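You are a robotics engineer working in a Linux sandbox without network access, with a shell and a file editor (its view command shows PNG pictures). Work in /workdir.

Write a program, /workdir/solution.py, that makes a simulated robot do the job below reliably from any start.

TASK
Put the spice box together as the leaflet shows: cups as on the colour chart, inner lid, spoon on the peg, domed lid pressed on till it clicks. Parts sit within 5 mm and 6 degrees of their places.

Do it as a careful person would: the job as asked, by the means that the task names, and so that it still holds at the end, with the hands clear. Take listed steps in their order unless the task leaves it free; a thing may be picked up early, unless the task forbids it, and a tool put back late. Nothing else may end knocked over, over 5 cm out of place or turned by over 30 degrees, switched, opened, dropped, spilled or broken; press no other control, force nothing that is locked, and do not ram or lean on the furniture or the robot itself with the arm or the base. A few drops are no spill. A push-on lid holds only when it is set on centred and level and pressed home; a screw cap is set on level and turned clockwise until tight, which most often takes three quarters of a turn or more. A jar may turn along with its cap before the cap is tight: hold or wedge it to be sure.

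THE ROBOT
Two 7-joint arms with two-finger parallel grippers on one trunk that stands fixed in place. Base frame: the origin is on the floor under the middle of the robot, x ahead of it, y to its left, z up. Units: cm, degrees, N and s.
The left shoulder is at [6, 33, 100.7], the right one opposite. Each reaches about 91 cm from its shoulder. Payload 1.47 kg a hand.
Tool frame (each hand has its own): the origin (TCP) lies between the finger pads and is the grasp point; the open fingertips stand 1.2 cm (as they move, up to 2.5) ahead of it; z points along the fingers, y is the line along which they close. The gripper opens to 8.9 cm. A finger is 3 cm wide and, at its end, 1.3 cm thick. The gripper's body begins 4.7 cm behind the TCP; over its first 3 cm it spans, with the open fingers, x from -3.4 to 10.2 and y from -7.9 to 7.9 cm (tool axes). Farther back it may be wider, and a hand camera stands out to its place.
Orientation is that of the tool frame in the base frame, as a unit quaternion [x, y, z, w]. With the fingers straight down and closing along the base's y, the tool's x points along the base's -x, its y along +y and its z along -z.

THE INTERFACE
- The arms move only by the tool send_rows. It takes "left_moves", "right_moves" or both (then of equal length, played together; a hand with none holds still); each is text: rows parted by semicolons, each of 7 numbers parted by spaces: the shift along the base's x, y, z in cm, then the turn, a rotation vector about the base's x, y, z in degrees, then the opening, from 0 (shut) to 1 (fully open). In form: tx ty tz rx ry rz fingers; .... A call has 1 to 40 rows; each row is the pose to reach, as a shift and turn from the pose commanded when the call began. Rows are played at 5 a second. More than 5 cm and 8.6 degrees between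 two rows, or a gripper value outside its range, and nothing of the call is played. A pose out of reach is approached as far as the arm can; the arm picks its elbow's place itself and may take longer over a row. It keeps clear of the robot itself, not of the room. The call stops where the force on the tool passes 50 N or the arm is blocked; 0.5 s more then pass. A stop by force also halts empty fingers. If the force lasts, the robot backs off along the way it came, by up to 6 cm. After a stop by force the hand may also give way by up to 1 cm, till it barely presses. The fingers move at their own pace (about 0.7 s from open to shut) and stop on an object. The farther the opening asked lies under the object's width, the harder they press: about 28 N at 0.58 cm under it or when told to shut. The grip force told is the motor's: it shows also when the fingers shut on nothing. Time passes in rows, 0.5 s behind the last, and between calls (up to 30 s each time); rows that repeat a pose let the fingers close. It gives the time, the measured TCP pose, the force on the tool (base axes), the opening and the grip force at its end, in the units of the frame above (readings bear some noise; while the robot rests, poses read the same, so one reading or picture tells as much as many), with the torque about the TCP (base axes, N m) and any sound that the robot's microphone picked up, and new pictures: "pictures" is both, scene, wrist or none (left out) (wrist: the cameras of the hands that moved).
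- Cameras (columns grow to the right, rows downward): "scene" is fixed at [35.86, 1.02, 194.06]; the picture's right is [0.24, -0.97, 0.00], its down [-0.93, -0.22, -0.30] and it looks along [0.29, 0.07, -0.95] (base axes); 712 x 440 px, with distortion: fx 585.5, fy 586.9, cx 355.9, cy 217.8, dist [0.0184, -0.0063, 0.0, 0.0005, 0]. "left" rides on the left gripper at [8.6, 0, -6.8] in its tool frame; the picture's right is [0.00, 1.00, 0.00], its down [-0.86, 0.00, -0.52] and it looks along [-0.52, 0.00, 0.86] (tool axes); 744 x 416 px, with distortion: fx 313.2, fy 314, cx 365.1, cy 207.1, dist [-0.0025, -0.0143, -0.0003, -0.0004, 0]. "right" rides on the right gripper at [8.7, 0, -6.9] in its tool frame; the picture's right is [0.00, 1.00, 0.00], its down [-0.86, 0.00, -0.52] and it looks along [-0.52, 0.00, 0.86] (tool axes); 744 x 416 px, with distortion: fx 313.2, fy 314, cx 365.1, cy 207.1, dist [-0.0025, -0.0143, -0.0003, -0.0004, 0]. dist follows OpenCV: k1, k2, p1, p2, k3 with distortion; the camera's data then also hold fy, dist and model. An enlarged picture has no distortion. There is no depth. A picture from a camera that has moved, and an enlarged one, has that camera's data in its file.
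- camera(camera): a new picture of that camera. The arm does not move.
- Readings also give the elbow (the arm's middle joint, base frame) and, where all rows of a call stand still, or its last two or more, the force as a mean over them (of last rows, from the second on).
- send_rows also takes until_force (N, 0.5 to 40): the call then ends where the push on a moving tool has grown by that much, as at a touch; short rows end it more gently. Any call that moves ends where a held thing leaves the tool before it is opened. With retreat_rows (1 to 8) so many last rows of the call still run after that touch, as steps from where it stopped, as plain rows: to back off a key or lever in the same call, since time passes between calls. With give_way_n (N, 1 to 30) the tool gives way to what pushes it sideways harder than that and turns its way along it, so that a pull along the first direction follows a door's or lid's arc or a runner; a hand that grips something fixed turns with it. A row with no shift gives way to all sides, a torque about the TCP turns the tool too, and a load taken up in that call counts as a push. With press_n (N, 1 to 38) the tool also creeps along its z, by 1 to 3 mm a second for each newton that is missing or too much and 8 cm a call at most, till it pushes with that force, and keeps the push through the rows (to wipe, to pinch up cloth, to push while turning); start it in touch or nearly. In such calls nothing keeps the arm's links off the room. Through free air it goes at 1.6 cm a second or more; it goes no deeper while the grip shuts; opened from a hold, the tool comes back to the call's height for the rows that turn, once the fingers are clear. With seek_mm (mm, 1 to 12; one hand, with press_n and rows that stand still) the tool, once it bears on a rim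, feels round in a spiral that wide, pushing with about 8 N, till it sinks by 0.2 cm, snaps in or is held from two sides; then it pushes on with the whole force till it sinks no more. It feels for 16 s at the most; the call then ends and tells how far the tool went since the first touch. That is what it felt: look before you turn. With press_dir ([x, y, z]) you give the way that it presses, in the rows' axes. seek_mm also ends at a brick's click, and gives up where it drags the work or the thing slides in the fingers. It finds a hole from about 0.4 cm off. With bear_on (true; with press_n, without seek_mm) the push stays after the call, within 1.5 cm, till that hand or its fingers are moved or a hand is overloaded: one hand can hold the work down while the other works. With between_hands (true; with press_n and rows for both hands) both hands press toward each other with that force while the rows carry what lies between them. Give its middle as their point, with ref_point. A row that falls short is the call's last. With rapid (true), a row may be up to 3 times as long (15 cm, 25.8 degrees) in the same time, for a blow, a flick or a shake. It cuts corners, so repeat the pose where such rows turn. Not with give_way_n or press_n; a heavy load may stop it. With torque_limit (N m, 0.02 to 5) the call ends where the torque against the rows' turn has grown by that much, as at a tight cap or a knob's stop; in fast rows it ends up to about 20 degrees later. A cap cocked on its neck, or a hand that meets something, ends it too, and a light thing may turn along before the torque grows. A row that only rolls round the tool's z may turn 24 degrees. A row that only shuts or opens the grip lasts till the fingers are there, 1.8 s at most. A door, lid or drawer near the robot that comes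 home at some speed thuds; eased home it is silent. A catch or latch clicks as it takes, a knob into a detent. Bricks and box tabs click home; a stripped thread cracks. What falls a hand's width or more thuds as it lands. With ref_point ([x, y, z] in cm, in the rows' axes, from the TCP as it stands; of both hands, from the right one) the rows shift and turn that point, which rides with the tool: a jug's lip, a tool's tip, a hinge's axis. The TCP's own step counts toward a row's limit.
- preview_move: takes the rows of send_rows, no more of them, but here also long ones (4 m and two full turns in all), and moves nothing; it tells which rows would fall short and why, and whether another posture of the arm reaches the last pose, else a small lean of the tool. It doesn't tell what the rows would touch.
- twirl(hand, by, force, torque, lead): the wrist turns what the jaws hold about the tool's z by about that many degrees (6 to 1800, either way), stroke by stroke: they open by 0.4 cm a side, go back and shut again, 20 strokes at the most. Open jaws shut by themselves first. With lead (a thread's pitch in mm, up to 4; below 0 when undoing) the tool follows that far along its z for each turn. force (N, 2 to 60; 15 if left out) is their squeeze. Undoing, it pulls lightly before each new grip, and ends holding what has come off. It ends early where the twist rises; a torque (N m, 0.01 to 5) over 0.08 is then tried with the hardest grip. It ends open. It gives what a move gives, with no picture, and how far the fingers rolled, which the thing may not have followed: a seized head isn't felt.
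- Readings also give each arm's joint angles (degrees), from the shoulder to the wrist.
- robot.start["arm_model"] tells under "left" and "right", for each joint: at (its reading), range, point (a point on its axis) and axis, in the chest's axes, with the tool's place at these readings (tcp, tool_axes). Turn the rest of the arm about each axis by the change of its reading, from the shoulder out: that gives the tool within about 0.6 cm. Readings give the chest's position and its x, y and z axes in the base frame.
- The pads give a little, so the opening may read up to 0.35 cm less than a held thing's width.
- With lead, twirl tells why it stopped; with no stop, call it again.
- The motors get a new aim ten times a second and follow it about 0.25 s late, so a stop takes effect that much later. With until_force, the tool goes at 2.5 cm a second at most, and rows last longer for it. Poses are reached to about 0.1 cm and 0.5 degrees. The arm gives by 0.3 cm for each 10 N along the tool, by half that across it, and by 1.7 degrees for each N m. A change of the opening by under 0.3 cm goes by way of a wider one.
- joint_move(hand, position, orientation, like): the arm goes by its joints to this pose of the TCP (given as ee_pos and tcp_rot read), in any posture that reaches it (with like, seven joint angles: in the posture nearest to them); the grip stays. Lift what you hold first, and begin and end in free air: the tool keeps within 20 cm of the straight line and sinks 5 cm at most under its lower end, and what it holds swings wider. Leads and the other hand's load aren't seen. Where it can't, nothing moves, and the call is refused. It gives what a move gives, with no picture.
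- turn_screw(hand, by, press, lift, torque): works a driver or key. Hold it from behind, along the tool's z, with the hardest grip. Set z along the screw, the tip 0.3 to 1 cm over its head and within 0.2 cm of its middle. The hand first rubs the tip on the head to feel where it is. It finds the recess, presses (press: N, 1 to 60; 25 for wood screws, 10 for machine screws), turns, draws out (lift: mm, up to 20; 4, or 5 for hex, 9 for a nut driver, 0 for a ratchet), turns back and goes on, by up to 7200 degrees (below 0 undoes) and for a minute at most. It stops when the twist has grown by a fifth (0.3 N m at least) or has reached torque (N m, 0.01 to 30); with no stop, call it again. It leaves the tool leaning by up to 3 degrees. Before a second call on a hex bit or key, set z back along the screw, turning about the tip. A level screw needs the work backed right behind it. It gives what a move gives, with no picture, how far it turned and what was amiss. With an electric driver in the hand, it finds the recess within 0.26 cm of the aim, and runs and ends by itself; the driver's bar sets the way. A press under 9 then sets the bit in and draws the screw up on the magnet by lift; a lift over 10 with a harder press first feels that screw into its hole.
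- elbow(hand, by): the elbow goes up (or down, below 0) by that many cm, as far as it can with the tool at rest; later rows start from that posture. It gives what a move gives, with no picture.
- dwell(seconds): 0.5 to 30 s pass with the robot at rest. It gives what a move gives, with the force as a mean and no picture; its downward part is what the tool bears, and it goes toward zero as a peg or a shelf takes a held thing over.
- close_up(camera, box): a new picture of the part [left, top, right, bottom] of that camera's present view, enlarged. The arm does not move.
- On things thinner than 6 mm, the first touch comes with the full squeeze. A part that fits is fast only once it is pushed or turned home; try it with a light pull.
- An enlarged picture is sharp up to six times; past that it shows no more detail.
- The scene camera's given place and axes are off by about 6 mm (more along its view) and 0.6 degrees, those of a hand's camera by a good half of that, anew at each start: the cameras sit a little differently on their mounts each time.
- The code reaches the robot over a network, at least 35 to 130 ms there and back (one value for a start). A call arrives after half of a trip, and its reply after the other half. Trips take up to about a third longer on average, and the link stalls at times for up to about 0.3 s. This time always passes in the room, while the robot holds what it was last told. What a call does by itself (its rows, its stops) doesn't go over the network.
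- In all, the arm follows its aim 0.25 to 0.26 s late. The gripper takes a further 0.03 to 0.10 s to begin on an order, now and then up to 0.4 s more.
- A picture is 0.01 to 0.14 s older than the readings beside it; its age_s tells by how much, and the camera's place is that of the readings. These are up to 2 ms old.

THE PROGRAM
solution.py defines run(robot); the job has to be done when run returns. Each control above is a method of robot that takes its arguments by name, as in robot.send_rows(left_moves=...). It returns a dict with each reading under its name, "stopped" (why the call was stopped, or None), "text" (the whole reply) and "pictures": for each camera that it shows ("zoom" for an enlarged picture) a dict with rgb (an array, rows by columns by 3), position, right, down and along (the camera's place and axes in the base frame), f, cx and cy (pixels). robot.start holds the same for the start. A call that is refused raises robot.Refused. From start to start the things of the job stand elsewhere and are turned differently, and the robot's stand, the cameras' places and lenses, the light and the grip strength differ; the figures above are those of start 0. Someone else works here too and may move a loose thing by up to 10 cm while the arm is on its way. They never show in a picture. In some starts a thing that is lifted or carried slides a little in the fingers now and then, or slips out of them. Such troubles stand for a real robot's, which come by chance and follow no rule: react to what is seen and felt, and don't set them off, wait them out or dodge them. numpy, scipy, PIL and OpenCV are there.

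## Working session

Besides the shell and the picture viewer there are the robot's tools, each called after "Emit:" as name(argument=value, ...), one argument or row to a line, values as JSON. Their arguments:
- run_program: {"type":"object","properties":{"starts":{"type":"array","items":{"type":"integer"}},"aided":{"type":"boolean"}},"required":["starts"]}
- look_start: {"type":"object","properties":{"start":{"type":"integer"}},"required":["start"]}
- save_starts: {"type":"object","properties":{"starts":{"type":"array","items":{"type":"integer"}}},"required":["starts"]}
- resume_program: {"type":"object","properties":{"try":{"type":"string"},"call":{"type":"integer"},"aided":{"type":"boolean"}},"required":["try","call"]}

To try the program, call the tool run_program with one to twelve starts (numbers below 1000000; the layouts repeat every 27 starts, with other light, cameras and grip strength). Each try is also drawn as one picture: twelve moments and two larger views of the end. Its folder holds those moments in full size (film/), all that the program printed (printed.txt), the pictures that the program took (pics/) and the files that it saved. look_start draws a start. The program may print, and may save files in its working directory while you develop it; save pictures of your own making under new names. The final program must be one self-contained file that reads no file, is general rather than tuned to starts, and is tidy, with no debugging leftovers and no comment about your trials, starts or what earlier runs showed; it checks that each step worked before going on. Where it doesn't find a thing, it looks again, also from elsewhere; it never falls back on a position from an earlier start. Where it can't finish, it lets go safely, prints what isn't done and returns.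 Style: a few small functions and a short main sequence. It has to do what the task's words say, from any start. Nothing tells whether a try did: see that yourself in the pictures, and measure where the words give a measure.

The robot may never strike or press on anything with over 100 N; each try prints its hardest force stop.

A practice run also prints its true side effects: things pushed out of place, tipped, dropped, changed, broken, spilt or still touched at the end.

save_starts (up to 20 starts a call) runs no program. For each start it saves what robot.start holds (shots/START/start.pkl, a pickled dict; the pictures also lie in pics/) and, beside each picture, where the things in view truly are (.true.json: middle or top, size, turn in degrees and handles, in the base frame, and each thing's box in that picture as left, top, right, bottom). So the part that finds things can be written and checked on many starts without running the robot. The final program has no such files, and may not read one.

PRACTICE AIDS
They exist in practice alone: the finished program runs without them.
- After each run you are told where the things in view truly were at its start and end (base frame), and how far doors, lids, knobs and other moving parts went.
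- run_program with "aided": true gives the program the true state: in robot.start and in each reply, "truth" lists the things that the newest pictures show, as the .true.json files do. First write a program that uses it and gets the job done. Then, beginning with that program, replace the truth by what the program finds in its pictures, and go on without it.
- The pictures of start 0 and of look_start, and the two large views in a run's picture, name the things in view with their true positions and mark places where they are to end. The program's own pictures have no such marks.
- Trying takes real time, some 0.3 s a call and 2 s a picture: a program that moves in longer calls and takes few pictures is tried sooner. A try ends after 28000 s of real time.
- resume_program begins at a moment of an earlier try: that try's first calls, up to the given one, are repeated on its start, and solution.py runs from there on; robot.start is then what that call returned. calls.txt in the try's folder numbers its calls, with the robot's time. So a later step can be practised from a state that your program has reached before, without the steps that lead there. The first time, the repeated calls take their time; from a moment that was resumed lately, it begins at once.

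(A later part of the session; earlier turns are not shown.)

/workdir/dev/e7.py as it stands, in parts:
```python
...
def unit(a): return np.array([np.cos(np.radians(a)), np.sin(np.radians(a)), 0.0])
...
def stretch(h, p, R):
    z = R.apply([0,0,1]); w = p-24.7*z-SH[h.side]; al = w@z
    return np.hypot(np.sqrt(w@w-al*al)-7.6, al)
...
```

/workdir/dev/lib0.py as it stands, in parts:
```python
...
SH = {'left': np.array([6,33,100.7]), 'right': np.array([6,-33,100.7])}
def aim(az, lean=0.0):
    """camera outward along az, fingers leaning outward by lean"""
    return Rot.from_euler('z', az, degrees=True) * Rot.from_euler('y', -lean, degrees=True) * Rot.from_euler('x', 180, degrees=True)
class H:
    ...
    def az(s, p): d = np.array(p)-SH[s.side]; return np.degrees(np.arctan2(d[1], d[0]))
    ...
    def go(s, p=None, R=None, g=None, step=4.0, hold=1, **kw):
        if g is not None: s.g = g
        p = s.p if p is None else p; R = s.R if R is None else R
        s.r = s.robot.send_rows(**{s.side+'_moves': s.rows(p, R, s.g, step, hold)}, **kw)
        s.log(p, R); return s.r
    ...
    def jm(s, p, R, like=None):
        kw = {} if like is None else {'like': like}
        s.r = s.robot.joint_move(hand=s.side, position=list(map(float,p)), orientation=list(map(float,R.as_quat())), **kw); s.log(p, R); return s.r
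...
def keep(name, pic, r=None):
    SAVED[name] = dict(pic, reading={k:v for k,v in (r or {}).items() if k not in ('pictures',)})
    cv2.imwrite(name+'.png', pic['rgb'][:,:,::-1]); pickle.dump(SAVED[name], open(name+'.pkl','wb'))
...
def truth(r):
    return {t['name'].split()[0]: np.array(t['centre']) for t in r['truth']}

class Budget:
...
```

Emit:
run_program(
  starts=[5],
  aided=true,
)

```text
start 5: the program ran to its end; ended at 179 s after 160 calls; force stops 0; side effects: none; picture: runs/013_start5/film.png
truly, at the start (base frame, cm): round spice box middle [64.6, 5.5, 76.6], turned -111.0 degrees; yellow spice cup middle [66.4, 20.9, 75.7], turned -93.0 degrees; red spice cup middle [67.6, 28.1, 75.7], turned -82.0 degrees; white spice cup middle [54.6, 30.2, 75.7], turned -80.0 degrees; green spice cup middle [56.6, 20.7, 75.7], turned -97.0 degrees; pink spice cup middle [76.9, 36.7, 75.7], turned -89.0 degrees; blue spice cup middle [67.2, 39.6, 75.7], turned -71.0 degrees; black spice cup middle [90.3, 15.8, 75.7], turned -52.0 degrees; brass inner lid middle [84.0, -16.2, 75.1], turned -86.0 degrees; spice spoon middle [64.6, -13.6, 74.5], turned -120.0 degrees; domed lid middle [60.4, -30.0, 76.6], turned -92.0 degrees
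truly, at the end (base frame, cm): round spice box middle [64.6, 5.5, 76.6], turned -111.0 degrees; yellow spice cup middle [66.4, 20.9, 75.7], turned -93.0 degrees; red spice cup middle [67.6, 28.1, 75.7], turned -82.0 degrees; white spice cup middle [54.6, 30.2, 75.7], turned -80.0 degrees; green spice cup middle [56.6, 20.7, 75.7], turned -97.0 degrees; pink spice cup middle [76.9, 36.7, 75.7], turned -89.0 degrees; blue spice cup middle [67.2, 39.6, 75.7], turned -71.0 degrees; black spice cup middle [90.3, 15.8, 75.7], turned -52.0 degrees; brass inner lid middle [84.0, -16.2, 75.1], turned -86.0 degrees; spice spoon middle [64.6, -13.6, 74.5], turned -120.0 degrees; domed lid middle [60.4, -30.0, 76.6], turned -92.0 degrees; leaflet middle [105.6, 15.2, 87.3], turned -91.0 degrees
tiny dt 0.76 mean [-0.02  0.03  0.33 -0.01 -0.01  0.09] sd [0.041 0.053 0.078 0.006 0.034 0.043] rho1 [ 0.34  0.21  0.58 -0.02 -0.09 -0.22] rho2 [-0.09  0.11  0.41 -0.06 -0.09  0.13]
short dt 0.75 mean [ 0.03  0.02  0.38 -0.01 -0.05  0.09] sd [0.068 0.06  0.054 0.011 0.056 0.047] rho1 [ 0.4   0.58  0.56 -0.81 -0.77 -0.16] rho2 [0.36 0.33 0.17 0.74 0.74 0.05]
slow dt 2.15 mean [-0.01  0.01  0.37 -0.    0.    0.09] sd [0.042 0.053 0.052 0.002 0.    0.042] rho1 [ 0.09  0.14 -0.49  0.1   0.1   0.1 ] rho2 [-0.36 -0.28 -0.05  0.09  0.09  0.09]
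guard dt 1.15 mean [-0.    0.03  0.36 -0.01 -0.04  0.09] sd [0.041 0.047 0.043 0.009 0.055 0.045] rho1 [ 0.08  0.04 -0.04 -0.57 -0.58 -0.23] rho2 [ 0.32  0.36 -0.14  0.45  0.4  -0.2 ]
fast dt 1.19 mean [ 0.02 -0.08  0.36  0.07  0.03  0.07] sd [0.102 0.188 0.175 0.064 0.086 0.055] rho1 [ 0.59  0.76  0.33  0.31  0.16 -0.2 ] rho2 [ 0.37  0.61  0.48  0.03 -0.47 -0.03]
solution.py:74: RuntimeWarning: divide by zero encountered in divide
  print(name, 'dt %.2f' % np.diff(e[:,6]).mean(), 'mean', e[:,:6].mean(0).round(2), 'sd', x.std(0).round(3), 'rho1', ((x[1:]*x[:-1]).mean(0)/x.var(0)).round(2), 'rho2', ((x[2:]*x[:-2]).mean(0)/x.var(0)).round(2))
solution.py:74: RuntimeWarning: invalid value encountered in divide
  print(name, 'dt %.2f' % np.diff(e[:,6]).mean(), 'mean', e[:,:6].mean(0).round(2), 'sd', x.std(0).round(3), 'rho1', ((x[1:]*x[:-1]).mean(0)/x.var(0)).round(2), 'rho2', ((x[2:]*x[:-2]).mean(0)/x.var(0)).round(2))
zero dt 0.76 mean [ 0.12 -0.14  0.3   0.11 -0.02  0.12] sd [0.    0.004 0.005 0.    0.    0.   ] rho1 [  nan -0.28  0.5    nan   inf   nan] rho2 [  nan -0.4  -0.25   nan   inf   nan]
```

```bash
cd /workdir; cat > dev/d1.py <<'E'
CAM = np.array([8.65, 0, -6.85]); AXIS = np.array([-0.52, 0, 0.855])
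def viewpose(T, az, lean, dist, side=0):
    R = aim(az, lean); return np.array(T)-R.apply(AXIS*dist+CAM)+side*unit(az+90), R
def run(robot):
    robot = Budget(robot, 90)
    T = truth(robot.start); L, R = H(robot,'left'), H(robot,'right'); L.log = R.log = lambda *a: None
    def snap(h, name, p, Rr):
        r = h.go(p, Rr, g=1, hold=1, pictures='wrist'); T.update(truth(r)); keep(name, r['pictures'][h.side], r)
        if np.linalg.norm(h.p-p)>0.8 or r['stopped']: print(name, 'short', np.round(h.p-p,1), r['stopped'])
    def cal(h):
        for i,(daz,lean,dist,side) in enumerate([(0,31,21,0),(-40,28,20,0),(40,28,20,0),(0,6,21,0),(0,31,30,-14),(0,31,30,14)]):
            B = T['round']*[1,1,0]+79.2*UP; snap(h, 'cal_%s%d'%(h.side,i), *viewpose(B, h.az(B)+daz, lean, dist, side))
    def hover(h, k, z, dist):
        P = T[k]*[1,1,0]+z*UP; az = h.az(P)
        lean = next((l for l in range(25,60,3) if stretch(h, *viewpose(P,az,l,dist))<63.5), 60); snap(h, 'hov_'+k, *viewpose(P, az, lean, dist))
    L.jm([58,33,96], aim(0,10), like=[0,3,0,117,0,50,0]); R.jm([58,-33,96], aim(0,10), like=[0,3,0,117,0,50,0])
    snap(L, 'sur_left0', *viewpose([68,28,74], 0, 31, 40)); snap(L, 'sur_left1', *viewpose([66,8,74], -20, 31, 40))
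    cal(L)
    for k in ('green','white','black'): hover(L, k, 77.4, 17)
    L.go([58,33,96], aim(0,10))
    snap(R, 'sur_right0', *viewpose([66,-22,74], 10, 31, 40)); snap(R, 'chart', *viewpose([98,-22,84], 5, 65, 45))
    cal(R)
    for k,z,d in (('brass',74.3,22),('spice',74.5,18),('domed',75.5,23)): hover(R, k, z, d)
    R.go([58,-33,96], aim(0,10))
E
cat dev/lib0.py dev/d1.py > solution.py
```

```text
(no output)
```

Emit:
run_program(
  starts=[100,101,102],
  aided=true,
)

```text
start 100: the program crashed; ended at 7 s after 2 calls; force stops 0; side effects: none; picture: runs/014_start100/film.png
truly, at the start (base frame, cm): round spice box middle [71.4, 4.1, 76.6], turned -64.0 degrees; yellow spice cup middle [67.6, 21.0, 75.7], turned -84.0 degrees; red spice cup middle [69.0, 31.0, 75.7], turned -96.0 degrees; white spice cup middle [57.3, 29.9, 75.7], turned -102.0 degrees; green spice cup middle [54.7, 9.5, 75.7], turned -60.0 degrees; pink spice cup middle [77.0, 41.6, 75.7], turned -125.0 degrees; blue spice cup middle [58.0, 41.7, 75.7], turned -75.0 degrees; black spice cup middle [82.9, 22.8, 75.7], turned -62.0 degrees; brass inner lid middle [78.5, -17.0, 75.1], turned -90.0 degrees; spice spoon middle [56.6, -9.2, 74.5], turned -88.0 degrees; domed lid middle [59.9, -28.0, 76.6], turned -94.0 degrees
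truly, at the end (base frame, cm): round spice box middle [71.4, 4.1, 76.6], turned -64.0 degrees; yellow spice cup middle [67.6, 21.0, 75.7], turned -84.0 degrees; red spice cup middle [69.0, 31.0, 75.7], turned -96.0 degrees; white spice cup middle [57.3, 29.9, 75.7], turned -102.0 degrees; green spice cup middle [54.7, 9.5, 75.7], turned -60.0 degrees; pink spice cup middle [77.0, 41.6, 75.7], turned -125.0 degrees; brass inner lid middle [78.5, -17.0, 75.1], turned -90.0 degrees; spice spoon middle [56.6, -9.2, 74.5], turned -88.0 degrees; domed lid middle [59.9, -28.0, 76.6], turned -94.0 degrees
Traceback (most recent call last):
  File "solution.py", line 78, in run
    snap(L, 'sur_left0', *viewpose([68,28,74], 0, 31, 40)); snap(L, 'sur_left1', *viewpose([66,8,74], -20, 31, 40))
                          ~~~~~~~~^^^^^^^^^^^^^^^^^^^^^^^
  File "solution.py", line 64, in viewpose
    R = aim(az, lean); return np.array(T)-R.apply(AXIS*dist+CAM)+side*unit(az+90), R
                                                                      ^^^^
NameError: name 'unit' is not defined

start 101: the program crashed; ended at 8 s after 2 calls; force stops 0; side effects: none; picture: runs/014_start101/film.png
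truly, at the start (base frame, cm): round spice box middle [70.6, 5.7, 76.6], turned -79.0 degrees; yellow spice cup middle [56.4, 12.1, 75.7], turned -103.0 degrees; red spice cup middle [69.6, 28.7, 75.7], turned -85.0 degrees; white spice cup middle [61.5, 27.9, 75.7], turned -85.0 degrees; green spice cup middle [59.9, 20.2, 75.7], turned -92.0 degrees; pink spice cup middle [69.3, 38.4, 75.7], turned -67.0 degrees; blue spice cup middle [56.9, 38.8, 75.7], turned -110.0 degrees; black spice cup middle [87.3, 21.9, 75.7], turned -57.0 degrees; brass inner lid middle [81.3, -18.5, 75.1], turned -85.0 degrees; spice spoon middle [57.8, -9.6, 74.5], turned -100.0 degrees; domed lid middle [60.0, -31.6, 76.6], turned -89.0 degrees
truly, at the end (base frame, cm): round spice box middle [70.6, 5.7, 76.6], turned -79.0 degrees; yellow spice cup middle [56.4, 12.1, 75.7], turned -103.0 degrees; red spice cup middle [69.6, 28.7, 75.7], turned -85.0 degrees; white spice cup middle [61.5, 27.9, 75.7], turned -85.0 degrees; green spice cup middle [59.9, 20.2, 75.7], turned -92.0 degrees; pink spice cup middle [69.3, 38.4, 75.7], turned -67.0 degrees; blue spice cup middle [56.9, 38.8, 75.7], turned -110.0 degrees; black spice cup middle [87.3, 21.9, 75.7], turned -57.0 degrees; brass inner lid middle [81.3, -18.5, 75.1], turned -85.0 degrees; spice spoon middle [57.8, -9.6, 74.5], turned -100.0 degrees; domed lid middle [60.0, -31.6, 76.6], turned -89.0 degrees
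Traceback (most recent call last):
  File "solution.py", line 78, in run
    snap(L, 'sur_left0', *viewpose([68,28,74], 0, 31, 40)); snap(L, 'sur_left1', *viewpose([66,8,74], -20, 31, 40))
                          ~~~~~~~~^^^^^^^^^^^^^^^^^^^^^^^
  File "solution.py", line 64, in viewpose
    R = aim(az, lean); return np.array(T)-R.apply(AXIS*dist+CAM)+side*unit(az+90), R
                                                                      ^^^^
NameError: name 'unit' is not defined

start 102: the program crashed; ended at 7 s after 2 calls; force stops 0; side effects: none; picture: runs/014_start102/film.png
truly, at the start (base frame, cm): round spice box middle [66.1, 4.0, 76.6], turned -90.0 degrees; yellow spice cup middle [66.9, 16.8, 75.7], turned -86.0 degrees; red spice cup middle [77.0, 17.9, 75.7], turned -88.0 degrees; white spice cup middle [66.8, 30.2, 75.7], turned -120.0 degrees; green spice cup middle [55.4, 18.4, 75.7], turned -79.0 degrees; pink spice cup middle [56.6, 29.0, 75.7], turned -113.0 degrees; blue spice cup middle [72.5, 42.0, 75.7], turned -79.0 degrees; black spice cup middle [75.4, 26.0, 75.7], turned -77.0 degrees; brass inner lid middle [79.2, -21.9, 75.1], turned -92.0 degrees; spice spoon middle [53.5, -13.2, 74.5], turned -109.0 degrees; domed lid middle [60.3, -28.5, 76.6], turned -96.0 degrees
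truly, at the end (base frame, cm): round spice box middle [66.1, 4.0, 76.6], turned -90.0 degrees; yellow spice cup middle [66.9, 16.8, 75.7], turned -86.0 degrees; red spice cup middle [77.0, 17.9, 75.7], turned -88.0 degrees; white spice cup middle [66.8, 30.2, 75.7], turned -120.0 degrees; green spice cup middle [55.4, 18.4, 75.7], turned -79.0 degrees; pink spice cup middle [56.6, 29.0, 75.7], turned -113.0 degrees; blue spice cup middle [72.5, 42.0, 75.7], turned -79.0 degrees; black spice cup middle [75.4, 26.0, 75.7], turned -77.0 degrees; brass inner lid middle [79.2, -21.9, 75.1], turned -92.0 degrees; spice spoon middle [53.5, -13.2, 74.5], turned -109.0 degrees; domed lid middle [60.3, -28.5, 76.6], turned -96.0 degrees
Traceback (most recent call last):
  File "solution.py", line 78, in run
    snap(L, 'sur_left0', *viewpose([68,28,74], 0, 31, 40)); snap(L, 'sur_left1', *viewpose([66,8,74], -20, 31, 40))
                          ~~~~~~~~^^^^^^^^^^^^^^^^^^^^^^^
  File "solution.py", line 64, in viewpose
    R = aim(az, lean); return np.array(T)-R.apply(AXIS*dist+CAM)+side*unit(az+90), R
                                                                      ^^^^
NameError: name 'unit' is not defined
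```

```bash
cd /workdir; ls runs
```

```text
003_start24
004_start24
005_start24
006_start9
007_start3
008_start24
009_start24
010_start24
011_start24
012_start3
013_start5
014_start100
014_start101
014_start102
```

```bash
cd /workdir; rm -rf runs/014_*; cat >> dev/lib0.py <<'E'
def unit(a): return np.array([np.cos(np.radians(a)), np.sin(np.radians(a)), 0.0])
UP = np.array([0,0,1.0])
def stretch(h, p, R):
    z = R.apply([0,0,1]); w = p-24.7*z-SH[h.side]; al = w@z
    return np.hypot(np.sqrt(w@w-al*al)-7.6, al)
E
cat > dev/check.py <<'E'
import sys, dis, builtins, runpy, types
f = sys.argv[1] if len(sys.argv)>1 else 'solution.py'
g = runpy.run_path(f); used=set()
def walk(c):
    for i in dis.get_instructions(c):
        if i.opname in ('LOAD_GLOBAL','LOAD_NAME'):
            used.add(i.argval)
            if i.opname=='LOAD_GLOBAL' and i.argval not in g and not hasattr(builtins,i.argval): print('UNDEFINED', i.argval, 'in', c.co_name)
    for k in c.co_consts:
        if isinstance(k, types.CodeType): walk(k)
walk(compile(open(f).read(), f, 'exec'))
if '-u' in sys.argv: print('unused:', [k for k in g if k not in used and not k.startswith('__')])
E
cat dev/lib0.py dev/d1.py > solution.py; python3 dev/check.py
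```

```text
(no output)
```

Emit:
run_program(
  starts=[100,101,102,103,104,105,106,107],
  aided=true,
)

```text
start 100: the program ran to its end; ended at 57 s after 26 calls; force stops 0; side effects: none; picture: runs/015_start100/film.png
truly, at the start (base frame, cm): round spice box middle [71.4, 4.1, 76.6], turned -64.0 degrees; yellow spice cup middle [67.6, 21.0, 75.7], turned -84.0 degrees; red spice cup middle [69.0, 31.0, 75.7], turned -96.0 degrees; white spice cup middle [57.3, 29.9, 75.7], turned -102.0 degrees; green spice cup middle [54.7, 9.5, 75.7], turned -60.0 degrees; pink spice cup middle [77.0, 41.6, 75.7], turned -125.0 degrees; blue spice cup middle [58.0, 41.7, 75.7], turned -75.0 degrees; black spice cup middle [82.9, 22.8, 75.7], turned -62.0 degrees; brass inner lid middle [78.5, -17.0, 75.1], turned -90.0 degrees; spice spoon middle [56.6, -9.2, 74.5], turned -88.0 degrees; domed lid middle [59.9, -28.0, 76.6], turned -94.0 degrees
truly, at the end (base frame, cm): round spice box middle [71.4, 4.1, 76.6], turned -64.0 degrees; yellow spice cup middle [67.6, 21.0, 75.7], turned -84.0 degrees; red spice cup middle [69.0, 31.0, 75.7], turned -96.0 degrees; green spice cup middle [54.7, 9.5, 75.7], turned -60.0 degrees; pink spice cup middle [77.0, 41.6, 75.7], turned -125.0 degrees; black spice cup middle [82.9, 22.8, 75.7], turned -62.0 degrees; brass inner lid middle [78.5, -17.0, 75.1], turned -90.0 degrees; spice spoon middle [56.6, -9.2, 74.5], turned -88.0 degrees; domed lid middle [59.9, -28.0, 76.6], turned -94.0 degrees
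cal_right3 short [-0.5 -0.8 -0.5] None

start 101: the program ran to its end; ended at 60 s after 26 calls; force stops 0; side effects: none; picture: runs/015_start101/film.png
truly, at the start (base frame, cm): round spice box middle [70.6, 5.7, 76.6], turned -79.0 degrees; yellow spice cup middle [56.4, 12.1, 75.7], turned -103.0 degrees; red spice cup middle [69.6, 28.7, 75.7], turned -85.0 degrees; white spice cup middle [61.5, 27.9, 75.7], turned -85.0 degrees; green spice cup middle [59.9, 20.2, 75.7], turned -92.0 degrees; pink spice cup middle [69.3, 38.4, 75.7], turned -67.0 degrees; blue spice cup middle [56.9, 38.8, 75.7], turned -110.0 degrees; black spice cup middle [87.3, 21.9, 75.7], turned -57.0 degrees; brass inner lid middle [81.3, -18.5, 75.1], turned -85.0 degrees; spice spoon middle [57.8, -9.6, 74.5], turned -100.0 degrees; domed lid middle [60.0, -31.6, 76.6], turned -89.0 degrees
truly, at the end (base frame, cm): round spice box middle [70.6, 5.7, 76.6], turned -79.0 degrees; yellow spice cup middle [56.4, 12.1, 75.7], turned -103.0 degrees; red spice cup middle [69.6, 28.7, 75.7], turned -85.0 degrees; white spice cup middle [61.5, 27.9, 75.7], turned -85.0 degrees; green spice cup middle [59.9, 20.2, 75.7], turned -92.0 degrees; pink spice cup middle [69.3, 38.4, 75.7], turned -67.0 degrees; blue spice cup middle [56.9, 38.8, 75.7], turned -110.0 degrees; black spice cup middle [87.3, 21.9, 75.7], turned -57.0 degrees; brass inner lid middle [81.3, -18.5, 75.1], turned -85.0 degrees; spice spoon middle [57.8, -9.6, 74.5], turned -100.0 degrees; domed lid middle [60.0, -31.6, 76.6], turned -89.0 degrees
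cal_right3 short [-0.6 -0.7 -0.4] None

start 102: the program ran to its end; ended at 58 s after 26 calls; force stops 0; side effects: none; picture: runs/015_start102/film.png
truly, at the start (base frame, cm): round spice box middle [66.1, 4.0, 76.6], turned -90.0 degrees; yellow spice cup middle [66.9, 16.8, 75.7], turned -86.0 degrees; red spice cup middle [77.0, 17.9, 75.7], turned -88.0 degrees; white spice cup middle [66.8, 30.2, 75.7], turned -120.0 degrees; green spice cup middle [55.4, 18.4, 75.7], turned -79.0 degrees; pink spice cup middle [56.6, 29.0, 75.7], turned -113.0 degrees; blue spice cup middle [72.5, 42.0, 75.7], turned -79.0 degrees; black spice cup middle [75.4, 26.0, 75.7], turned -77.0 degrees; brass inner lid middle [79.2, -21.9, 75.1], turned -92.0 degrees; spice spoon middle [53.5, -13.2, 74.5], turned -109.0 degrees; domed lid middle [60.3, -28.5, 76.6], turned -96.0 degrees
truly, at the end (base frame, cm): round spice box middle [66.1, 4.0, 76.6], turned -90.0 degrees; yellow spice cup middle [66.9, 16.8, 75.7], turned -86.0 degrees; red spice cup middle [77.0, 17.9, 75.7], turned -88.0 degrees; white spice cup middle [66.8, 30.2, 75.7], turned -120.0 degrees; green spice cup middle [55.4, 18.4, 75.7], turned -79.0 degrees; pink spice cup middle [56.6, 29.0, 75.7], turned -113.0 degrees; blue spice cup middle [72.5, 42.0, 75.7], turned -79.0 degrees; black spice cup middle [75.4, 26.0, 75.7], turned -77.0 degrees; brass inner lid middle [79.2, -21.9, 75.1], turned -92.0 degrees; spice spoon middle [53.5, -13.2, 74.5], turned -109.0 degrees; domed lid middle [60.3, -28.5, 76.6], turned -96.0 degrees

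start 103: the program ran to its end; ended at 58 s after 26 calls; force stops 0; side effects: none; picture: runs/015_start103/film.png
truly, at the start (base frame, cm): round spice box middle [66.4, 6.6, 76.6], turned -86.0 degrees; yellow spice cup middle [80.1, 16.4, 75.7], turned -92.0 degrees; red spice cup middle [66.6, 27.5, 75.7], turned -96.0 degrees; white spice cup middle [57.0, 29.6, 75.7], turned -111.0 degrees; green spice cup middle [57.9, 21.6, 75.7], turned -79.0 degrees; pink spice cup middle [75.1, 41.8, 75.7], turned -116.0 degrees; blue spice cup middle [62.2, 40.7, 75.7], turned -73.0 degrees; black spice cup middle [76.9, 27.4, 75.7], turned -98.0 degrees; brass inner lid middle [78.5, -17.0, 75.1], turned -90.0 degrees; spice spoon middle [60.2, -11.1, 74.5], turned -97.0 degrees; domed lid middle [59.5, -30.7, 76.6], turned -89.0 degrees
truly, at the end (base frame, cm): round spice box middle [66.4, 6.6, 76.6], turned -86.0 degrees; yellow spice cup middle [80.1, 16.4, 75.7], turned -92.0 degrees; red spice cup middle [66.6, 27.5, 75.7], turned -96.0 degrees; white spice cup middle [57.0, 29.6, 75.7], turned -111.0 degrees; green spice cup middle [57.9, 21.6, 75.7], turned -79.0 degrees; pink spice cup middle [75.1, 41.8, 75.7], turned -116.0 degrees; blue spice cup middle [62.2, 40.7, 75.7], turned -73.0 degrees; black spice cup middle [76.9, 27.4, 75.7], turned -98.0 degrees; brass inner lid middle [78.5, -17.0, 75.1], turned -90.0 degrees; spice spoon middle [60.2, -11.1, 74.5], turned -97.0 degrees; domed lid middle [59.5, -30.7, 76.6], turned -89.0 degrees; colour chart middle [98.9, -32.4, 82.9], turned -71.0 degrees

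start 104: the program ran to its end; ended at 59 s after 26 calls; force stops 0; side effects: none; picture: runs/015_start104/film.png
truly, at the start (base frame, cm): round spice box middle [71.9, 4.2, 76.6], turned -107.0 degrees; yellow spice cup middle [67.8, 22.4, 75.7], turned -94.0 degrees; red spice cup middle [66.6, 30.1, 75.7], turned -80.0 degrees; white spice cup middle [57.2, 29.5, 75.7], turned -98.0 degrees; green spice cup middle [55.9, 10.9, 75.7], turned -61.0 degrees; pink spice cup middle [72.6, 39.2, 75.7], turned -84.0 degrees; blue spice cup middle [59.9, 38.9, 75.7], turned -68.0 degrees; black spice cup middle [76.4, 19.8, 75.7], turned -99.0 degrees; brass inner lid middle [78.5, -17.0, 75.1], turned -90.0 degrees; spice spoon middle [55.5, -8.8, 74.5], turned -86.0 degrees; domed lid middle [66.1, -34.5, 76.6], turned -85.0 degrees
truly, at the end (base frame, cm): round spice box middle [71.9, 4.2, 76.6], turned -107.0 degrees; yellow spice cup middle [67.8, 22.4, 75.7], turned -94.0 degrees; red spice cup middle [66.6, 30.1, 75.7], turned -80.0 degrees; white spice cup middle [57.2, 29.5, 75.7], turned -98.0 degrees; green spice cup middle [55.9, 10.9, 75.7], turned -61.0 degrees; pink spice cup middle [72.6, 39.2, 75.7], turned -84.0 degrees; black spice cup middle [76.4, 19.8, 75.7], turned -99.0 degrees; brass inner lid middle [78.5, -17.0, 75.1], turned -90.0 degrees; spice spoon middle [55.5, -8.8, 74.5], turned -86.0 degrees; domed lid middle [66.1, -34.5, 76.6], turned -85.0 degrees; colour chart middle [99.6, -29.0, 82.9], turned -64.0 degrees
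cal_right3 short [-0.5 -0.9 -0.4] None

start 105: the program ran to its end; ended at 57 s after 26 calls; force stops 0; side effects: none; picture: runs/015_start105/film.png
truly, at the start (base frame, cm): round spice box middle [66.5, 7.2, 76.6], turned -89.0 degrees; yellow spice cup middle [67.5, 21.5, 75.7], turned -115.0 degrees; red spice cup middle [68.3, 30.3, 75.7], turned -100.0 degrees; white spice cup middle [57.9, 29.1, 75.7], turned -79.0 degrees; green spice cup middle [53.6, 15.0, 75.7], turned -83.0 degrees; pink spice cup middle [78.8, 39.8, 75.7], turned -58.0 degrees; blue spice cup middle [59.3, 40.6, 75.7], turned -117.0 degrees; black spice cup middle [76.9, 23.5, 75.7], turned -63.0 degrees; brass inner lid middle [78.9, -14.4, 75.1], turned -97.0 degrees; spice spoon middle [61.1, -8.3, 74.5], turned -123.0 degrees; domed lid middle [59.7, -26.8, 76.6], turned -91.0 degrees
truly, at the end (base frame, cm): round spice box middle [66.5, 7.2, 76.6], turned -89.0 degrees; yellow spice cup middle [67.5, 21.5, 75.7], turned -115.0 degrees; red spice cup middle [68.3, 30.3, 75.7], turned -100.0 degrees; white spice cup middle [57.9, 29.1, 75.7], turned -79.0 degrees; pink spice cup middle [78.8, 39.8, 75.7], turned -58.0 degrees; black spice cup middle [76.9, 23.5, 75.7], turned -63.0 degrees; brass inner lid middle [78.9, -14.4, 75.1], turned -97.0 degrees; spice spoon middle [61.1, -8.3, 74.5], turned -123.0 degrees; domed lid middle [59.7, -26.8, 76.6], turned -91.0 degrees; colour chart middle [90.7, -40.9, 82.9], turned -77.0 degrees

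start 106: the program ran to its end; ended at 60 s after 26 calls; force stops 0; side effects: none; picture: runs/015_start106/film.png
truly, at the start (base frame, cm): round spice box middle [69.3, 6.2, 76.6], turned -99.0 degrees; yellow spice cup middle [69.3, 21.4, 75.7], turned -99.0 degrees; red spice cup middle [68.6, 30.3, 75.7], turned -96.0 degrees; white spice cup middle [59.4, 29.4, 75.7], turned -94.0 degrees; green spice cup middle [57.2, 20.9, 75.7], turned -67.0 degrees; pink spice cup middle [74.1, 41.9, 75.7], turned -60.0 degrees; blue spice cup middle [63.2, 43.1, 75.7], turned -92.0 degrees; black spice cup middle [81.5, 25.1, 75.7], turned -58.0 degrees; brass inner lid middle [79.9, -18.1, 75.1], turned -98.0 degrees; spice spoon middle [56.3, -8.4, 74.5], turned -95.0 degrees; domed lid middle [61.2, -27.3, 76.6], turned -92.0 degrees
truly, at the end (base frame, cm): round spice box middle [69.3, 6.2, 76.6], turned -99.0 degrees; yellow spice cup middle [69.3, 21.4, 75.7], turned -99.0 degrees; red spice cup middle [68.6, 30.3, 75.7], turned -96.0 degrees; white spice cup middle [59.4, 29.4, 75.7], turned -94.0 degrees; green spice cup middle [57.2, 20.9, 75.7], turned -67.0 degrees; pink spice cup middle [74.1, 41.9, 75.7], turned -60.0 degrees; blue spice cup middle [63.2, 43.1, 75.7], turned -92.0 degrees; black spice cup middle [81.5, 25.1, 75.7], turned -58.0 degrees; brass inner lid middle [79.9, -18.1, 75.1], turned -98.0 degrees; spice spoon middle [56.3, -8.4, 74.5], turned -95.0 degrees; domed lid middle [61.2, -27.3, 76.6], turned -92.0 degrees; colour chart middle [100.2, -32.1, 82.9], turned -89.0 degrees

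start 107: the program ran to its end; ended at 57 s after 26 calls; force stops 0; side effects: none; picture: runs/015_start107/film.png
truly, at the start (base frame, cm): round spice box middle [68.6, 3.4, 76.6], turned -95.0 degrees; yellow spice cup middle [69.4, 19.0, 75.7], turned -77.0 degrees; red spice cup middle [67.6, 28.9, 75.7], turned -100.0 degrees; white spice cup middle [56.1, 30.1, 75.7], turned -99.0 degrees; green spice cup middle [57.1, 19.1, 75.7], turned -59.0 degrees; pink spice cup middle [70.1, 37.2, 75.7], turned -99.0 degrees; blue spice cup middle [54.4, 38.0, 75.7], turned -95.0 degrees; black spice cup middle [78.5, 25.9, 75.7], turned -77.0 degrees; brass inner lid middle [82.0, -18.1, 75.1], turned -111.0 degrees; spice spoon middle [62.9, -11.1, 74.5], turned -105.0 degrees; domed lid middle [60.3, -29.5, 76.6], turned -90.0 degrees
truly, at the end (base frame, cm): round spice box middle [68.6, 3.4, 76.6], turned -95.0 degrees; yellow spice cup middle [69.4, 19.0, 75.7], turned -77.0 degrees; red spice cup middle [67.6, 28.9, 75.7], turned -100.0 degrees; white spice cup middle [56.1, 30.1, 75.7], turned -99.0 degrees; green spice cup middle [57.1, 19.1, 75.7], turned -59.0 degrees; pink spice cup middle [70.1, 37.2, 75.7], turned -99.0 degrees; blue spice cup middle [54.4, 38.0, 75.7], turned -95.0 degrees; black spice cup middle [78.5, 25.9, 75.7], turned -77.0 degrees; brass inner lid middle [82.0, -18.1, 75.1], turned -111.0 degrees; spice spoon middle [62.9, -11.1, 74.5], turned -105.0 degrees; domed lid middle [60.3, -29.5, 76.6], turned -90.0 degrees
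```

```bash
cd /workdir; ls runs; cat runs/015*/printed.txt | cut -c1-200
```

```text
003_start24
004_start24
005_start24
006_start9
007_start3
008_start24
009_start24
010_start24
011_start24
012_start3
013_start5
015_start100
015_start101
015_start102
015_start103
015_start104
015_start105
015_start106
015_start107
cal_right3 short [-0.5 -0.8 -0.5] None
cal_right3 short [-0.6 -0.7 -0.4] None
cal_right3 short [-0.5 -0.9 -0.4] None
```

Emit:
run_program(
  starts=[108,109,110,111,112,113,114,115,116,117],
  aided=true,
)

```text
start 108: the program ran to its end; ended at 58 s after 26 calls; force stops 0; side effects: none; picture: runs/016_start108/film.png
truly, at the start (base frame, cm): round spice box middle [68.6, 4.6, 76.6], turned -103.0 degrees; yellow spice cup middle [67.8, 19.6, 75.7], turned -93.0 degrees; red spice cup middle [67.9, 28.2, 75.7], turned -75.0 degrees; white spice cup middle [56.0, 29.3, 75.7], turned -67.0 degrees; green spice cup middle [54.3, 10.3, 75.7], turned -86.0 degrees; pink spice cup middle [74.0, 41.6, 75.7], turned -73.0 degrees; blue spice cup middle [61.1, 37.3, 75.7], turned -81.0 degrees; black spice cup middle [75.6, 29.5, 75.7], turned -92.0 degrees; brass inner lid middle [80.2, -16.9, 75.1], turned -95.0 degrees; spice spoon middle [63.9, -13.5, 74.5], turned -116.0 degrees; domed lid middle [60.8, -31.7, 76.6], turned -90.0 degrees
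truly, at the end (base frame, cm): round spice box middle [68.6, 4.6, 76.6], turned -103.0 degrees; yellow spice cup middle [67.8, 19.6, 75.7], turned -93.0 degrees; red spice cup middle [67.9, 28.2, 75.7], turned -75.0 degrees; green spice cup middle [54.3, 10.3, 75.7], turned -86.0 degrees; pink spice cup middle [74.0, 41.6, 75.7], turned -73.0 degrees; blue spice cup middle [61.1, 37.3, 75.7], turned -81.0 degrees; black spice cup middle [75.6, 29.5, 75.7], turned -92.0 degrees; brass inner lid middle [80.2, -16.9, 75.1], turned -95.0 degrees; spice spoon middle [63.9, -13.5, 74.5], turned -116.0 degrees; domed lid middle [60.8, -31.7, 76.6], turned -90.0 degrees
hov_domed short [ 0.3 -0.8 -0.1] None

start 109: the program ran to its end; ended at 60 s after 26 calls; force stops 0; side effects: none; picture: runs/016_start109/film.png
truly, at the start (base frame, cm): round spice box middle [66.7, 5.5, 76.6], turned -80.0 degrees; yellow spice cup middle [68.2, 19.6, 75.7], turned -82.0 degrees; red spice cup middle [69.5, 29.9, 75.7], turned -93.0 degrees; white spice cup middle [59.4, 29.0, 75.7], turned -102.0 degrees; green spice cup middle [56.8, 20.6, 75.7], turned -97.0 degrees; pink spice cup middle [75.7, 39.1, 75.7], turned -106.0 degrees; blue spice cup middle [60.7, 37.9, 75.7], turned -108.0 degrees; black spice cup middle [84.1, 19.1, 75.7], turned -75.0 degrees; brass inner lid middle [83.8, -19.4, 75.1], turned -87.0 degrees; spice spoon middle [52.5, -6.6, 74.5], turned -82.0 degrees; domed lid middle [61.6, -26.2, 76.6], turned -92.0 degrees
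truly, at the end (base frame, cm): round spice box middle [66.7, 5.5, 76.6], turned -80.0 degrees; yellow spice cup middle [68.2, 19.6, 75.7], turned -82.0 degrees; red spice cup middle [69.5, 29.9, 75.7], turned -93.0 degrees; white spice cup middle [59.4, 29.0, 75.7], turned -102.0 degrees; pink spice cup middle [75.7, 39.1, 75.7], turned -106.0 degrees; blue spice cup middle [60.7, 37.9, 75.7], turned -108.0 degrees; black spice cup middle [84.1, 19.1, 75.7], turned -75.0 degrees; brass inner lid middle [83.8, -19.4, 75.1], turned -87.0 degrees; spice spoon middle [52.5, -6.6, 74.5], turned -82.0 degrees; domed lid middle [61.6, -26.2, 76.6], turned -92.0 degrees; colour chart middle [90.0, -41.6, 82.9], turned -78.0 degrees

start 110: the program ran to its end; ended at 56 s after 26 calls; force stops 0; side effects: none; picture: runs/016_start110/film.png
truly, at the start (base frame, cm): round spice box middle [66.7, 4.0, 76.6], turned -103.0 degrees; yellow spice cup middle [67.1, 20.1, 75.7], turned -112.0 degrees; red spice cup middle [69.6, 29.2, 75.7], turned -94.0 degrees; white spice cup middle [58.3, 28.2, 75.7], turned -92.0 degrees; green spice cup middle [57.1, 19.7, 75.7], turned -89.0 degrees; pink spice cup middle [66.4, 37.8, 75.7], turned -86.0 degrees; blue spice cup middle [55.7, 41.2, 75.7], turned -107.0 degrees; black spice cup middle [76.9, 19.6, 75.7], turned -105.0 degrees; brass inner lid middle [81.4, -19.5, 75.1], turned -70.0 degrees; spice spoon middle [56.1, -12.9, 74.5], turned -80.0 degrees; domed lid middle [60.5, -28.2, 76.6], turned -83.0 degrees
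truly, at the end (base frame, cm): round spice box middle [66.7, 4.0, 76.6], turned -103.0 degrees; yellow spice cup middle [67.1, 20.1, 75.7], turned -112.0 degrees; red spice cup middle [69.6, 29.2, 75.7], turned -94.0 degrees; white spice cup middle [58.3, 28.2, 75.7], turned -92.0 degrees; green spice cup middle [57.1, 19.7, 75.7], turned -89.0 degrees; pink spice cup middle [66.4, 37.8, 75.7], turned -86.0 degrees; blue spice cup middle [55.7, 41.2, 75.7], turned -107.0 degrees; black spice cup middle [76.9, 19.6, 75.7], turned -105.0 degrees; brass inner lid middle [81.4, -19.5, 75.1], turned -70.0 degrees; spice spoon middle [56.1, -12.9, 74.5], turned -80.0 degrees; domed lid middle [60.5, -28.2, 76.6], turned -83.0 degrees

start 111: the program ran to its end; ended at 59 s after 26 calls; force stops 0; side effects: none; picture: runs/016_start111/film.png
truly, at the start (base frame, cm): round spice box middle [70.1, 4.3, 76.6], turned -109.0 degrees; yellow spice cup middle [66.3, 19.4, 75.7], turned -97.0 degrees; red spice cup middle [70.0, 30.8, 75.7], turned -84.0 degrees; white spice cup middle [61.4, 29.6, 75.7], turned -103.0 degrees; green spice cup middle [57.0, 21.0, 75.7], turned -67.0 degrees; pink spice cup middle [68.4, 39.3, 75.7], turned -108.0 degrees; blue spice cup middle [55.4, 39.4, 75.7], turned -89.0 degrees; black spice cup middle [80.3, 23.7, 75.7], turned -62.0 degrees; brass inner lid middle [79.3, -16.6, 75.1], turned -86.0 degrees; spice spoon middle [54.8, -12.5, 74.5], turned -92.0 degrees; domed lid middle [60.8, -31.3, 76.6], turned -85.0 degrees
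truly, at the end (base frame, cm): round spice box middle [70.1, 4.3, 76.6], turned -109.0 degrees; yellow spice cup middle [66.3, 19.4, 75.7], turned -97.0 degrees; red spice cup middle [70.0, 30.8, 75.7], turned -84.0 degrees; pink spice cup middle [68.4, 39.3, 75.7], turned -108.0 degrees; blue spice cup middle [55.4, 39.4, 75.7], turned -89.0 degrees; black spice cup middle [80.3, 23.7, 75.7], turned -62.0 degrees; brass inner lid middle [79.3, -16.6, 75.1], turned -86.0 degrees; spice spoon middle [54.8, -12.5, 74.5], turned -92.0 degrees; domed lid middle [60.8, -31.3, 76.6], turned -85.0 degrees; colour chart middle [97.9, -26.0, 82.9], turned -96.0 degrees

start 112: the program ran to its end; ended at 58 s after 26 calls; force stops 0; side effects: none; picture: runs/016_start112/film.png
truly, at the start (base frame, cm): round spice box middle [70.4, 3.3, 76.6], turned -100.0 degrees; yellow spice cup middle [55.1, 10.6, 75.7], turned -117.0 degrees; red spice cup middle [69.8, 19.5, 75.7], turned -78.0 degrees; white spice cup middle [68.9, 28.9, 75.7], turned -122.0 degrees; green spice cup middle [58.0, 24.5, 75.7], turned -67.0 degrees; pink spice cup middle [78.2, 36.3, 75.7], turned -65.0 degrees; blue spice cup middle [64.7, 43.5, 75.7], turned -55.0 degrees; black spice cup middle [77.3, 22.2, 75.7], turned -93.0 degrees; brass inner lid middle [77.1, -16.8, 75.1], turned -89.0 degrees; spice spoon middle [59.7, -14.1, 74.5], turned -58.0 degrees; domed lid middle [67.2, -34.5, 76.6], turned -87.0 degrees
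truly, at the end (base frame, cm): round spice box middle [70.4, 3.3, 76.6], turned -100.0 degrees; yellow spice cup middle [55.1, 10.6, 75.7], turned -117.0 degrees; red spice cup middle [69.8, 19.5, 75.7], turned -78.0 degrees; white spice cup middle [68.9, 28.9, 75.7], turned -122.0 degrees; green spice cup middle [58.0, 24.5, 75.7], turned -67.0 degrees; pink spice cup middle [78.2, 36.3, 75.7], turned -65.0 degrees; blue spice cup middle [64.7, 43.5, 75.7], turned -55.0 degrees; black spice cup middle [77.3, 22.2, 75.7], turned -93.0 degrees; brass inner lid middle [77.1, -16.8, 75.1], turned -89.0 degrees; spice spoon middle [59.7, -14.1, 74.5], turned -58.0 degrees; domed lid middle [67.2, -34.5, 76.6], turned -87.0 degrees; colour chart middle [90.3, -40.8, 82.9], turned -94.0 degrees

start 113: the program ran to its end; ended at 60 s after 26 calls; force stops 0; side effects: none; picture: runs/016_start113/film.png
truly, at the start (base frame, cm): round spice box middle [64.6, 5.5, 76.6], turned -111.0 degrees; yellow spice cup middle [66.4, 20.9, 75.7], turned -93.0 degrees; red spice cup middle [67.6, 28.1, 75.7], turned -82.0 degrees; white spice cup middle [54.6, 30.2, 75.7], turned -80.0 degrees; green spice cup middle [56.6, 20.7, 75.7], turned -97.0 degrees; pink spice cup middle [76.9, 36.7, 75.7], turned -89.0 degrees; blue spice cup middle [67.2, 39.6, 75.7], turned -71.0 degrees; black spice cup middle [90.3, 15.8, 75.7], turned -52.0 degrees; brass inner lid middle [84.0, -16.2, 75.1], turned -86.0 degrees; spice spoon middle [64.6, -13.6, 74.5], turned -120.0 degrees; domed lid middle [60.4, -30.0, 76.6], turned -92.0 degrees
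truly, at the end (base frame, cm): round spice box middle [64.6, 5.5, 76.6], turned -111.0 degrees; yellow spice cup middle [66.4, 20.9, 75.7], turned -93.0 degrees; red spice cup middle [67.6, 28.1, 75.7], turned -82.0 degrees; white spice cup middle [54.6, 30.2, 75.7], turned -80.0 degrees; green spice cup middle [56.6, 20.7, 75.7], turned -97.0 degrees; pink spice cup middle [76.9, 36.7, 75.7], turned -89.0 degrees; blue spice cup middle [67.2, 39.6, 75.7], turned -71.0 degrees; black spice cup middle [90.3, 15.8, 75.7], turned -52.0 degrees; brass inner lid middle [84.0, -16.2, 75.1], turned -86.0 degrees; spice spoon middle [64.6, -13.6, 74.5], turned -120.0 degrees; domed lid middle [60.4, -30.0, 76.6], turned -92.0 degrees

start 114: the program ran to its end; ended at 57 s after 26 calls; force stops 0; side effects: none; picture: runs/016_start114/film.png
truly, at the start (base frame, cm): round spice box middle [65.8, 6.1, 76.6], turned -89.0 degrees; yellow spice cup middle [68.0, 19.2, 75.7], turned -87.0 degrees; red spice cup middle [68.3, 29.6, 75.7], turned -60.0 degrees; white spice cup middle [56.0, 30.0, 75.7], turned -81.0 degrees; green spice cup middle [58.2, 22.4, 75.7], turned -90.0 degrees; pink spice cup middle [70.8, 40.6, 75.7], turned -96.0 degrees; blue spice cup middle [62.1, 38.4, 75.7], turned -78.0 degrees; black spice cup middle [81.7, 23.3, 75.7], turned -61.0 degrees; brass inner lid middle [79.3, -18.5, 75.1], turned -89.0 degrees; spice spoon middle [56.4, -11.0, 74.5], turned -57.0 degrees; domed lid middle [60.6, -28.1, 76.6], turned -87.0 degrees
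truly, at the end (base frame, cm): round spice box middle [65.8, 6.1, 76.6], turned -89.0 degrees; yellow spice cup middle [68.0, 19.2, 75.7], turned -87.0 degrees; red spice cup middle [68.3, 29.6, 75.7], turned -60.0 degrees; white spice cup middle [56.0, 30.0, 75.7], turned -81.0 degrees; green spice cup middle [58.2, 22.4, 75.7], turned -90.0 degrees; pink spice cup middle [70.8, 40.6, 75.7], turned -96.0 degrees; blue spice cup middle [62.1, 38.4, 75.7], turned -78.0 degrees; black spice cup middle [81.7, 23.3, 75.7], turned -61.0 degrees; brass inner lid middle [79.3, -18.5, 75.1], turned -89.0 degrees; spice spoon middle [56.4, -11.0, 74.5], turned -57.0 degrees; domed lid middle [60.6, -28.1, 76.6], turned -87.0 degrees

start 115: the program ran to its end; ended at 58 s after 26 calls; force stops 0; side effects: none; picture: runs/016_start115/film.png
truly, at the start (base frame, cm): round spice box middle [64.3, 4.6, 76.6], turned -70.0 degrees; yellow spice cup middle [67.8, 20.4, 75.7], turned -102.0 degrees; red spice cup middle [68.2, 28.5, 75.7], turned -91.0 degrees; white spice cup middle [55.7, 29.6, 75.7], turned -95.0 degrees; green spice cup middle [58.7, 19.9, 75.7], turned -98.0 degrees; pink spice cup middle [78.6, 36.9, 75.7], turned -89.0 degrees; blue spice cup middle [64.4, 38.4, 75.7], turned -110.0 degrees; black spice cup middle [76.0, 25.0, 75.7], turned -113.0 degrees; brass inner lid middle [79.7, -17.7, 75.1], turned -85.0 degrees; spice spoon middle [63.5, -12.3, 74.5], turned -82.0 degrees; domed lid middle [59.9, -27.4, 76.6], turned -86.0 degrees
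truly, at the end (base frame, cm): round spice box middle [64.3, 4.6, 76.6], turned -70.0 degrees; yellow spice cup middle [67.8, 20.4, 75.7], turned -102.0 degrees; red spice cup middle [68.2, 28.5, 75.7], turned -91.0 degrees; white spice cup middle [55.7, 29.6, 75.7], turned -95.0 degrees; green spice cup middle [58.7, 19.9, 75.7], turned -98.0 degrees; pink spice cup middle [78.6, 36.9, 75.7], turned -89.0 degrees; blue spice cup middle [64.4, 38.4, 75.7], turned -110.0 degrees; black spice cup middle [76.0, 25.0, 75.7], turned -113.0 degrees; brass inner lid middle [79.7, -17.7, 75.1], turned -85.0 degrees; spice spoon middle [63.5, -12.3, 74.5], turned -82.0 degrees; domed lid middle [59.9, -27.4, 76.6], turned -86.0 degrees; colour chart middle [100.2, -33.9, 82.9], turned -88.0 degrees

start 116: the program ran to its end; ended at 61 s after 26 calls; force stops 0; side effects: none; picture: runs/016_start116/film.png
truly, at the start (base frame, cm): round spice box middle [68.0, 5.4, 76.6], turned -88.0 degrees; yellow spice cup middle [69.0, 18.4, 75.7], turned -85.0 degrees; red spice cup middle [69.5, 27.2, 75.7], turned -80.0 degrees; white spice cup middle [58.6, 28.8, 75.7], turned -95.0 degrees; green spice cup middle [54.0, 20.7, 75.7], turned -101.0 degrees; pink spice cup middle [78.4, 34.3, 75.7], turned -95.0 degrees; blue spice cup middle [60.7, 37.5, 75.7], turned -71.0 degrees; black spice cup middle [82.4, 17.5, 75.7], turned -99.0 degrees; brass inner lid middle [82.1, -19.7, 75.1], turned -99.0 degrees; spice spoon middle [68.7, -12.6, 74.5], turned -63.0 degrees; domed lid middle [59.5, -33.1, 76.6], turned -88.0 degrees
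truly, at the end (base frame, cm): round spice box middle [68.0, 5.4, 76.6], turned -88.0 degrees; yellow spice cup middle [69.0, 18.4, 75.7], turned -85.0 degrees; red spice cup middle [69.5, 27.2, 75.7], turned -80.0 degrees; white spice cup middle [58.6, 28.8, 75.7], turned -95.0 degrees; green spice cup middle [54.0, 20.7, 75.7], turned -101.0 degrees; pink spice cup middle [78.4, 34.3, 75.7], turned -95.0 degrees; blue spice cup middle [60.7, 37.5, 75.7], turned -71.0 degrees; black spice cup middle [82.4, 17.5, 75.7], turned -99.0 degrees; brass inner lid middle [82.1, -19.7, 75.1], turned -99.0 degrees; spice spoon middle [68.7, -12.6, 74.5], turned -63.0 degrees; domed lid middle [59.5, -33.1, 76.6], turned -88.0 degrees

start 117: the program ran to its end; ended at 58 s after 26 calls; force stops 0; side effects: none; picture: runs/016_start117/film.png
truly, at the start (base frame, cm): round spice box middle [72.5, 6.2, 76.6], turned -91.0 degrees; yellow spice cup middle [58.7, 9.9, 75.7], turned -113.0 degrees; red spice cup middle [69.5, 23.1, 75.7], turned -102.0 degrees; white spice cup middle [57.4, 29.4, 75.7], turned -95.0 degrees; green spice cup middle [55.5, 18.6, 75.7], turned -95.0 degrees; pink spice cup middle [66.1, 39.1, 75.7], turned -91.0 degrees; blue spice cup middle [58.2, 40.7, 75.7], turned -122.0 degrees; black spice cup middle [87.4, 18.3, 75.7], turned -115.0 degrees; brass inner lid middle [80.6, -17.2, 75.1], turned -75.0 degrees; spice spoon middle [58.5, -13.7, 74.5], turned -71.0 degrees; domed lid middle [61.4, -29.0, 76.6], turned -91.0 degrees
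truly, at the end (base frame, cm): round spice box middle [72.5, 6.2, 76.6], turned -91.0 degrees; yellow spice cup middle [58.7, 9.9, 75.7], turned -113.0 degrees; red spice cup middle [69.5, 23.1, 75.7], turned -102.0 degrees; white spice cup middle [57.4, 29.4, 75.7], turned -95.0 degrees; pink spice cup middle [66.1, 39.1, 75.7], turned -91.0 degrees; blue spice cup middle [58.2, 40.7, 75.7], turned -122.0 degrees; black spice cup middle [87.4, 18.3, 75.7], turned -115.0 degrees; brass inner lid middle [80.6, -17.2, 75.1], turned -75.0 degrees; spice spoon middle [58.5, -13.7, 74.5], turned -71.0 degrees; domed lid middle [61.4, -29.0, 76.6], turned -91.0 degrees
cal_right3 short [-0.8 -1.3 -0.7] None
```

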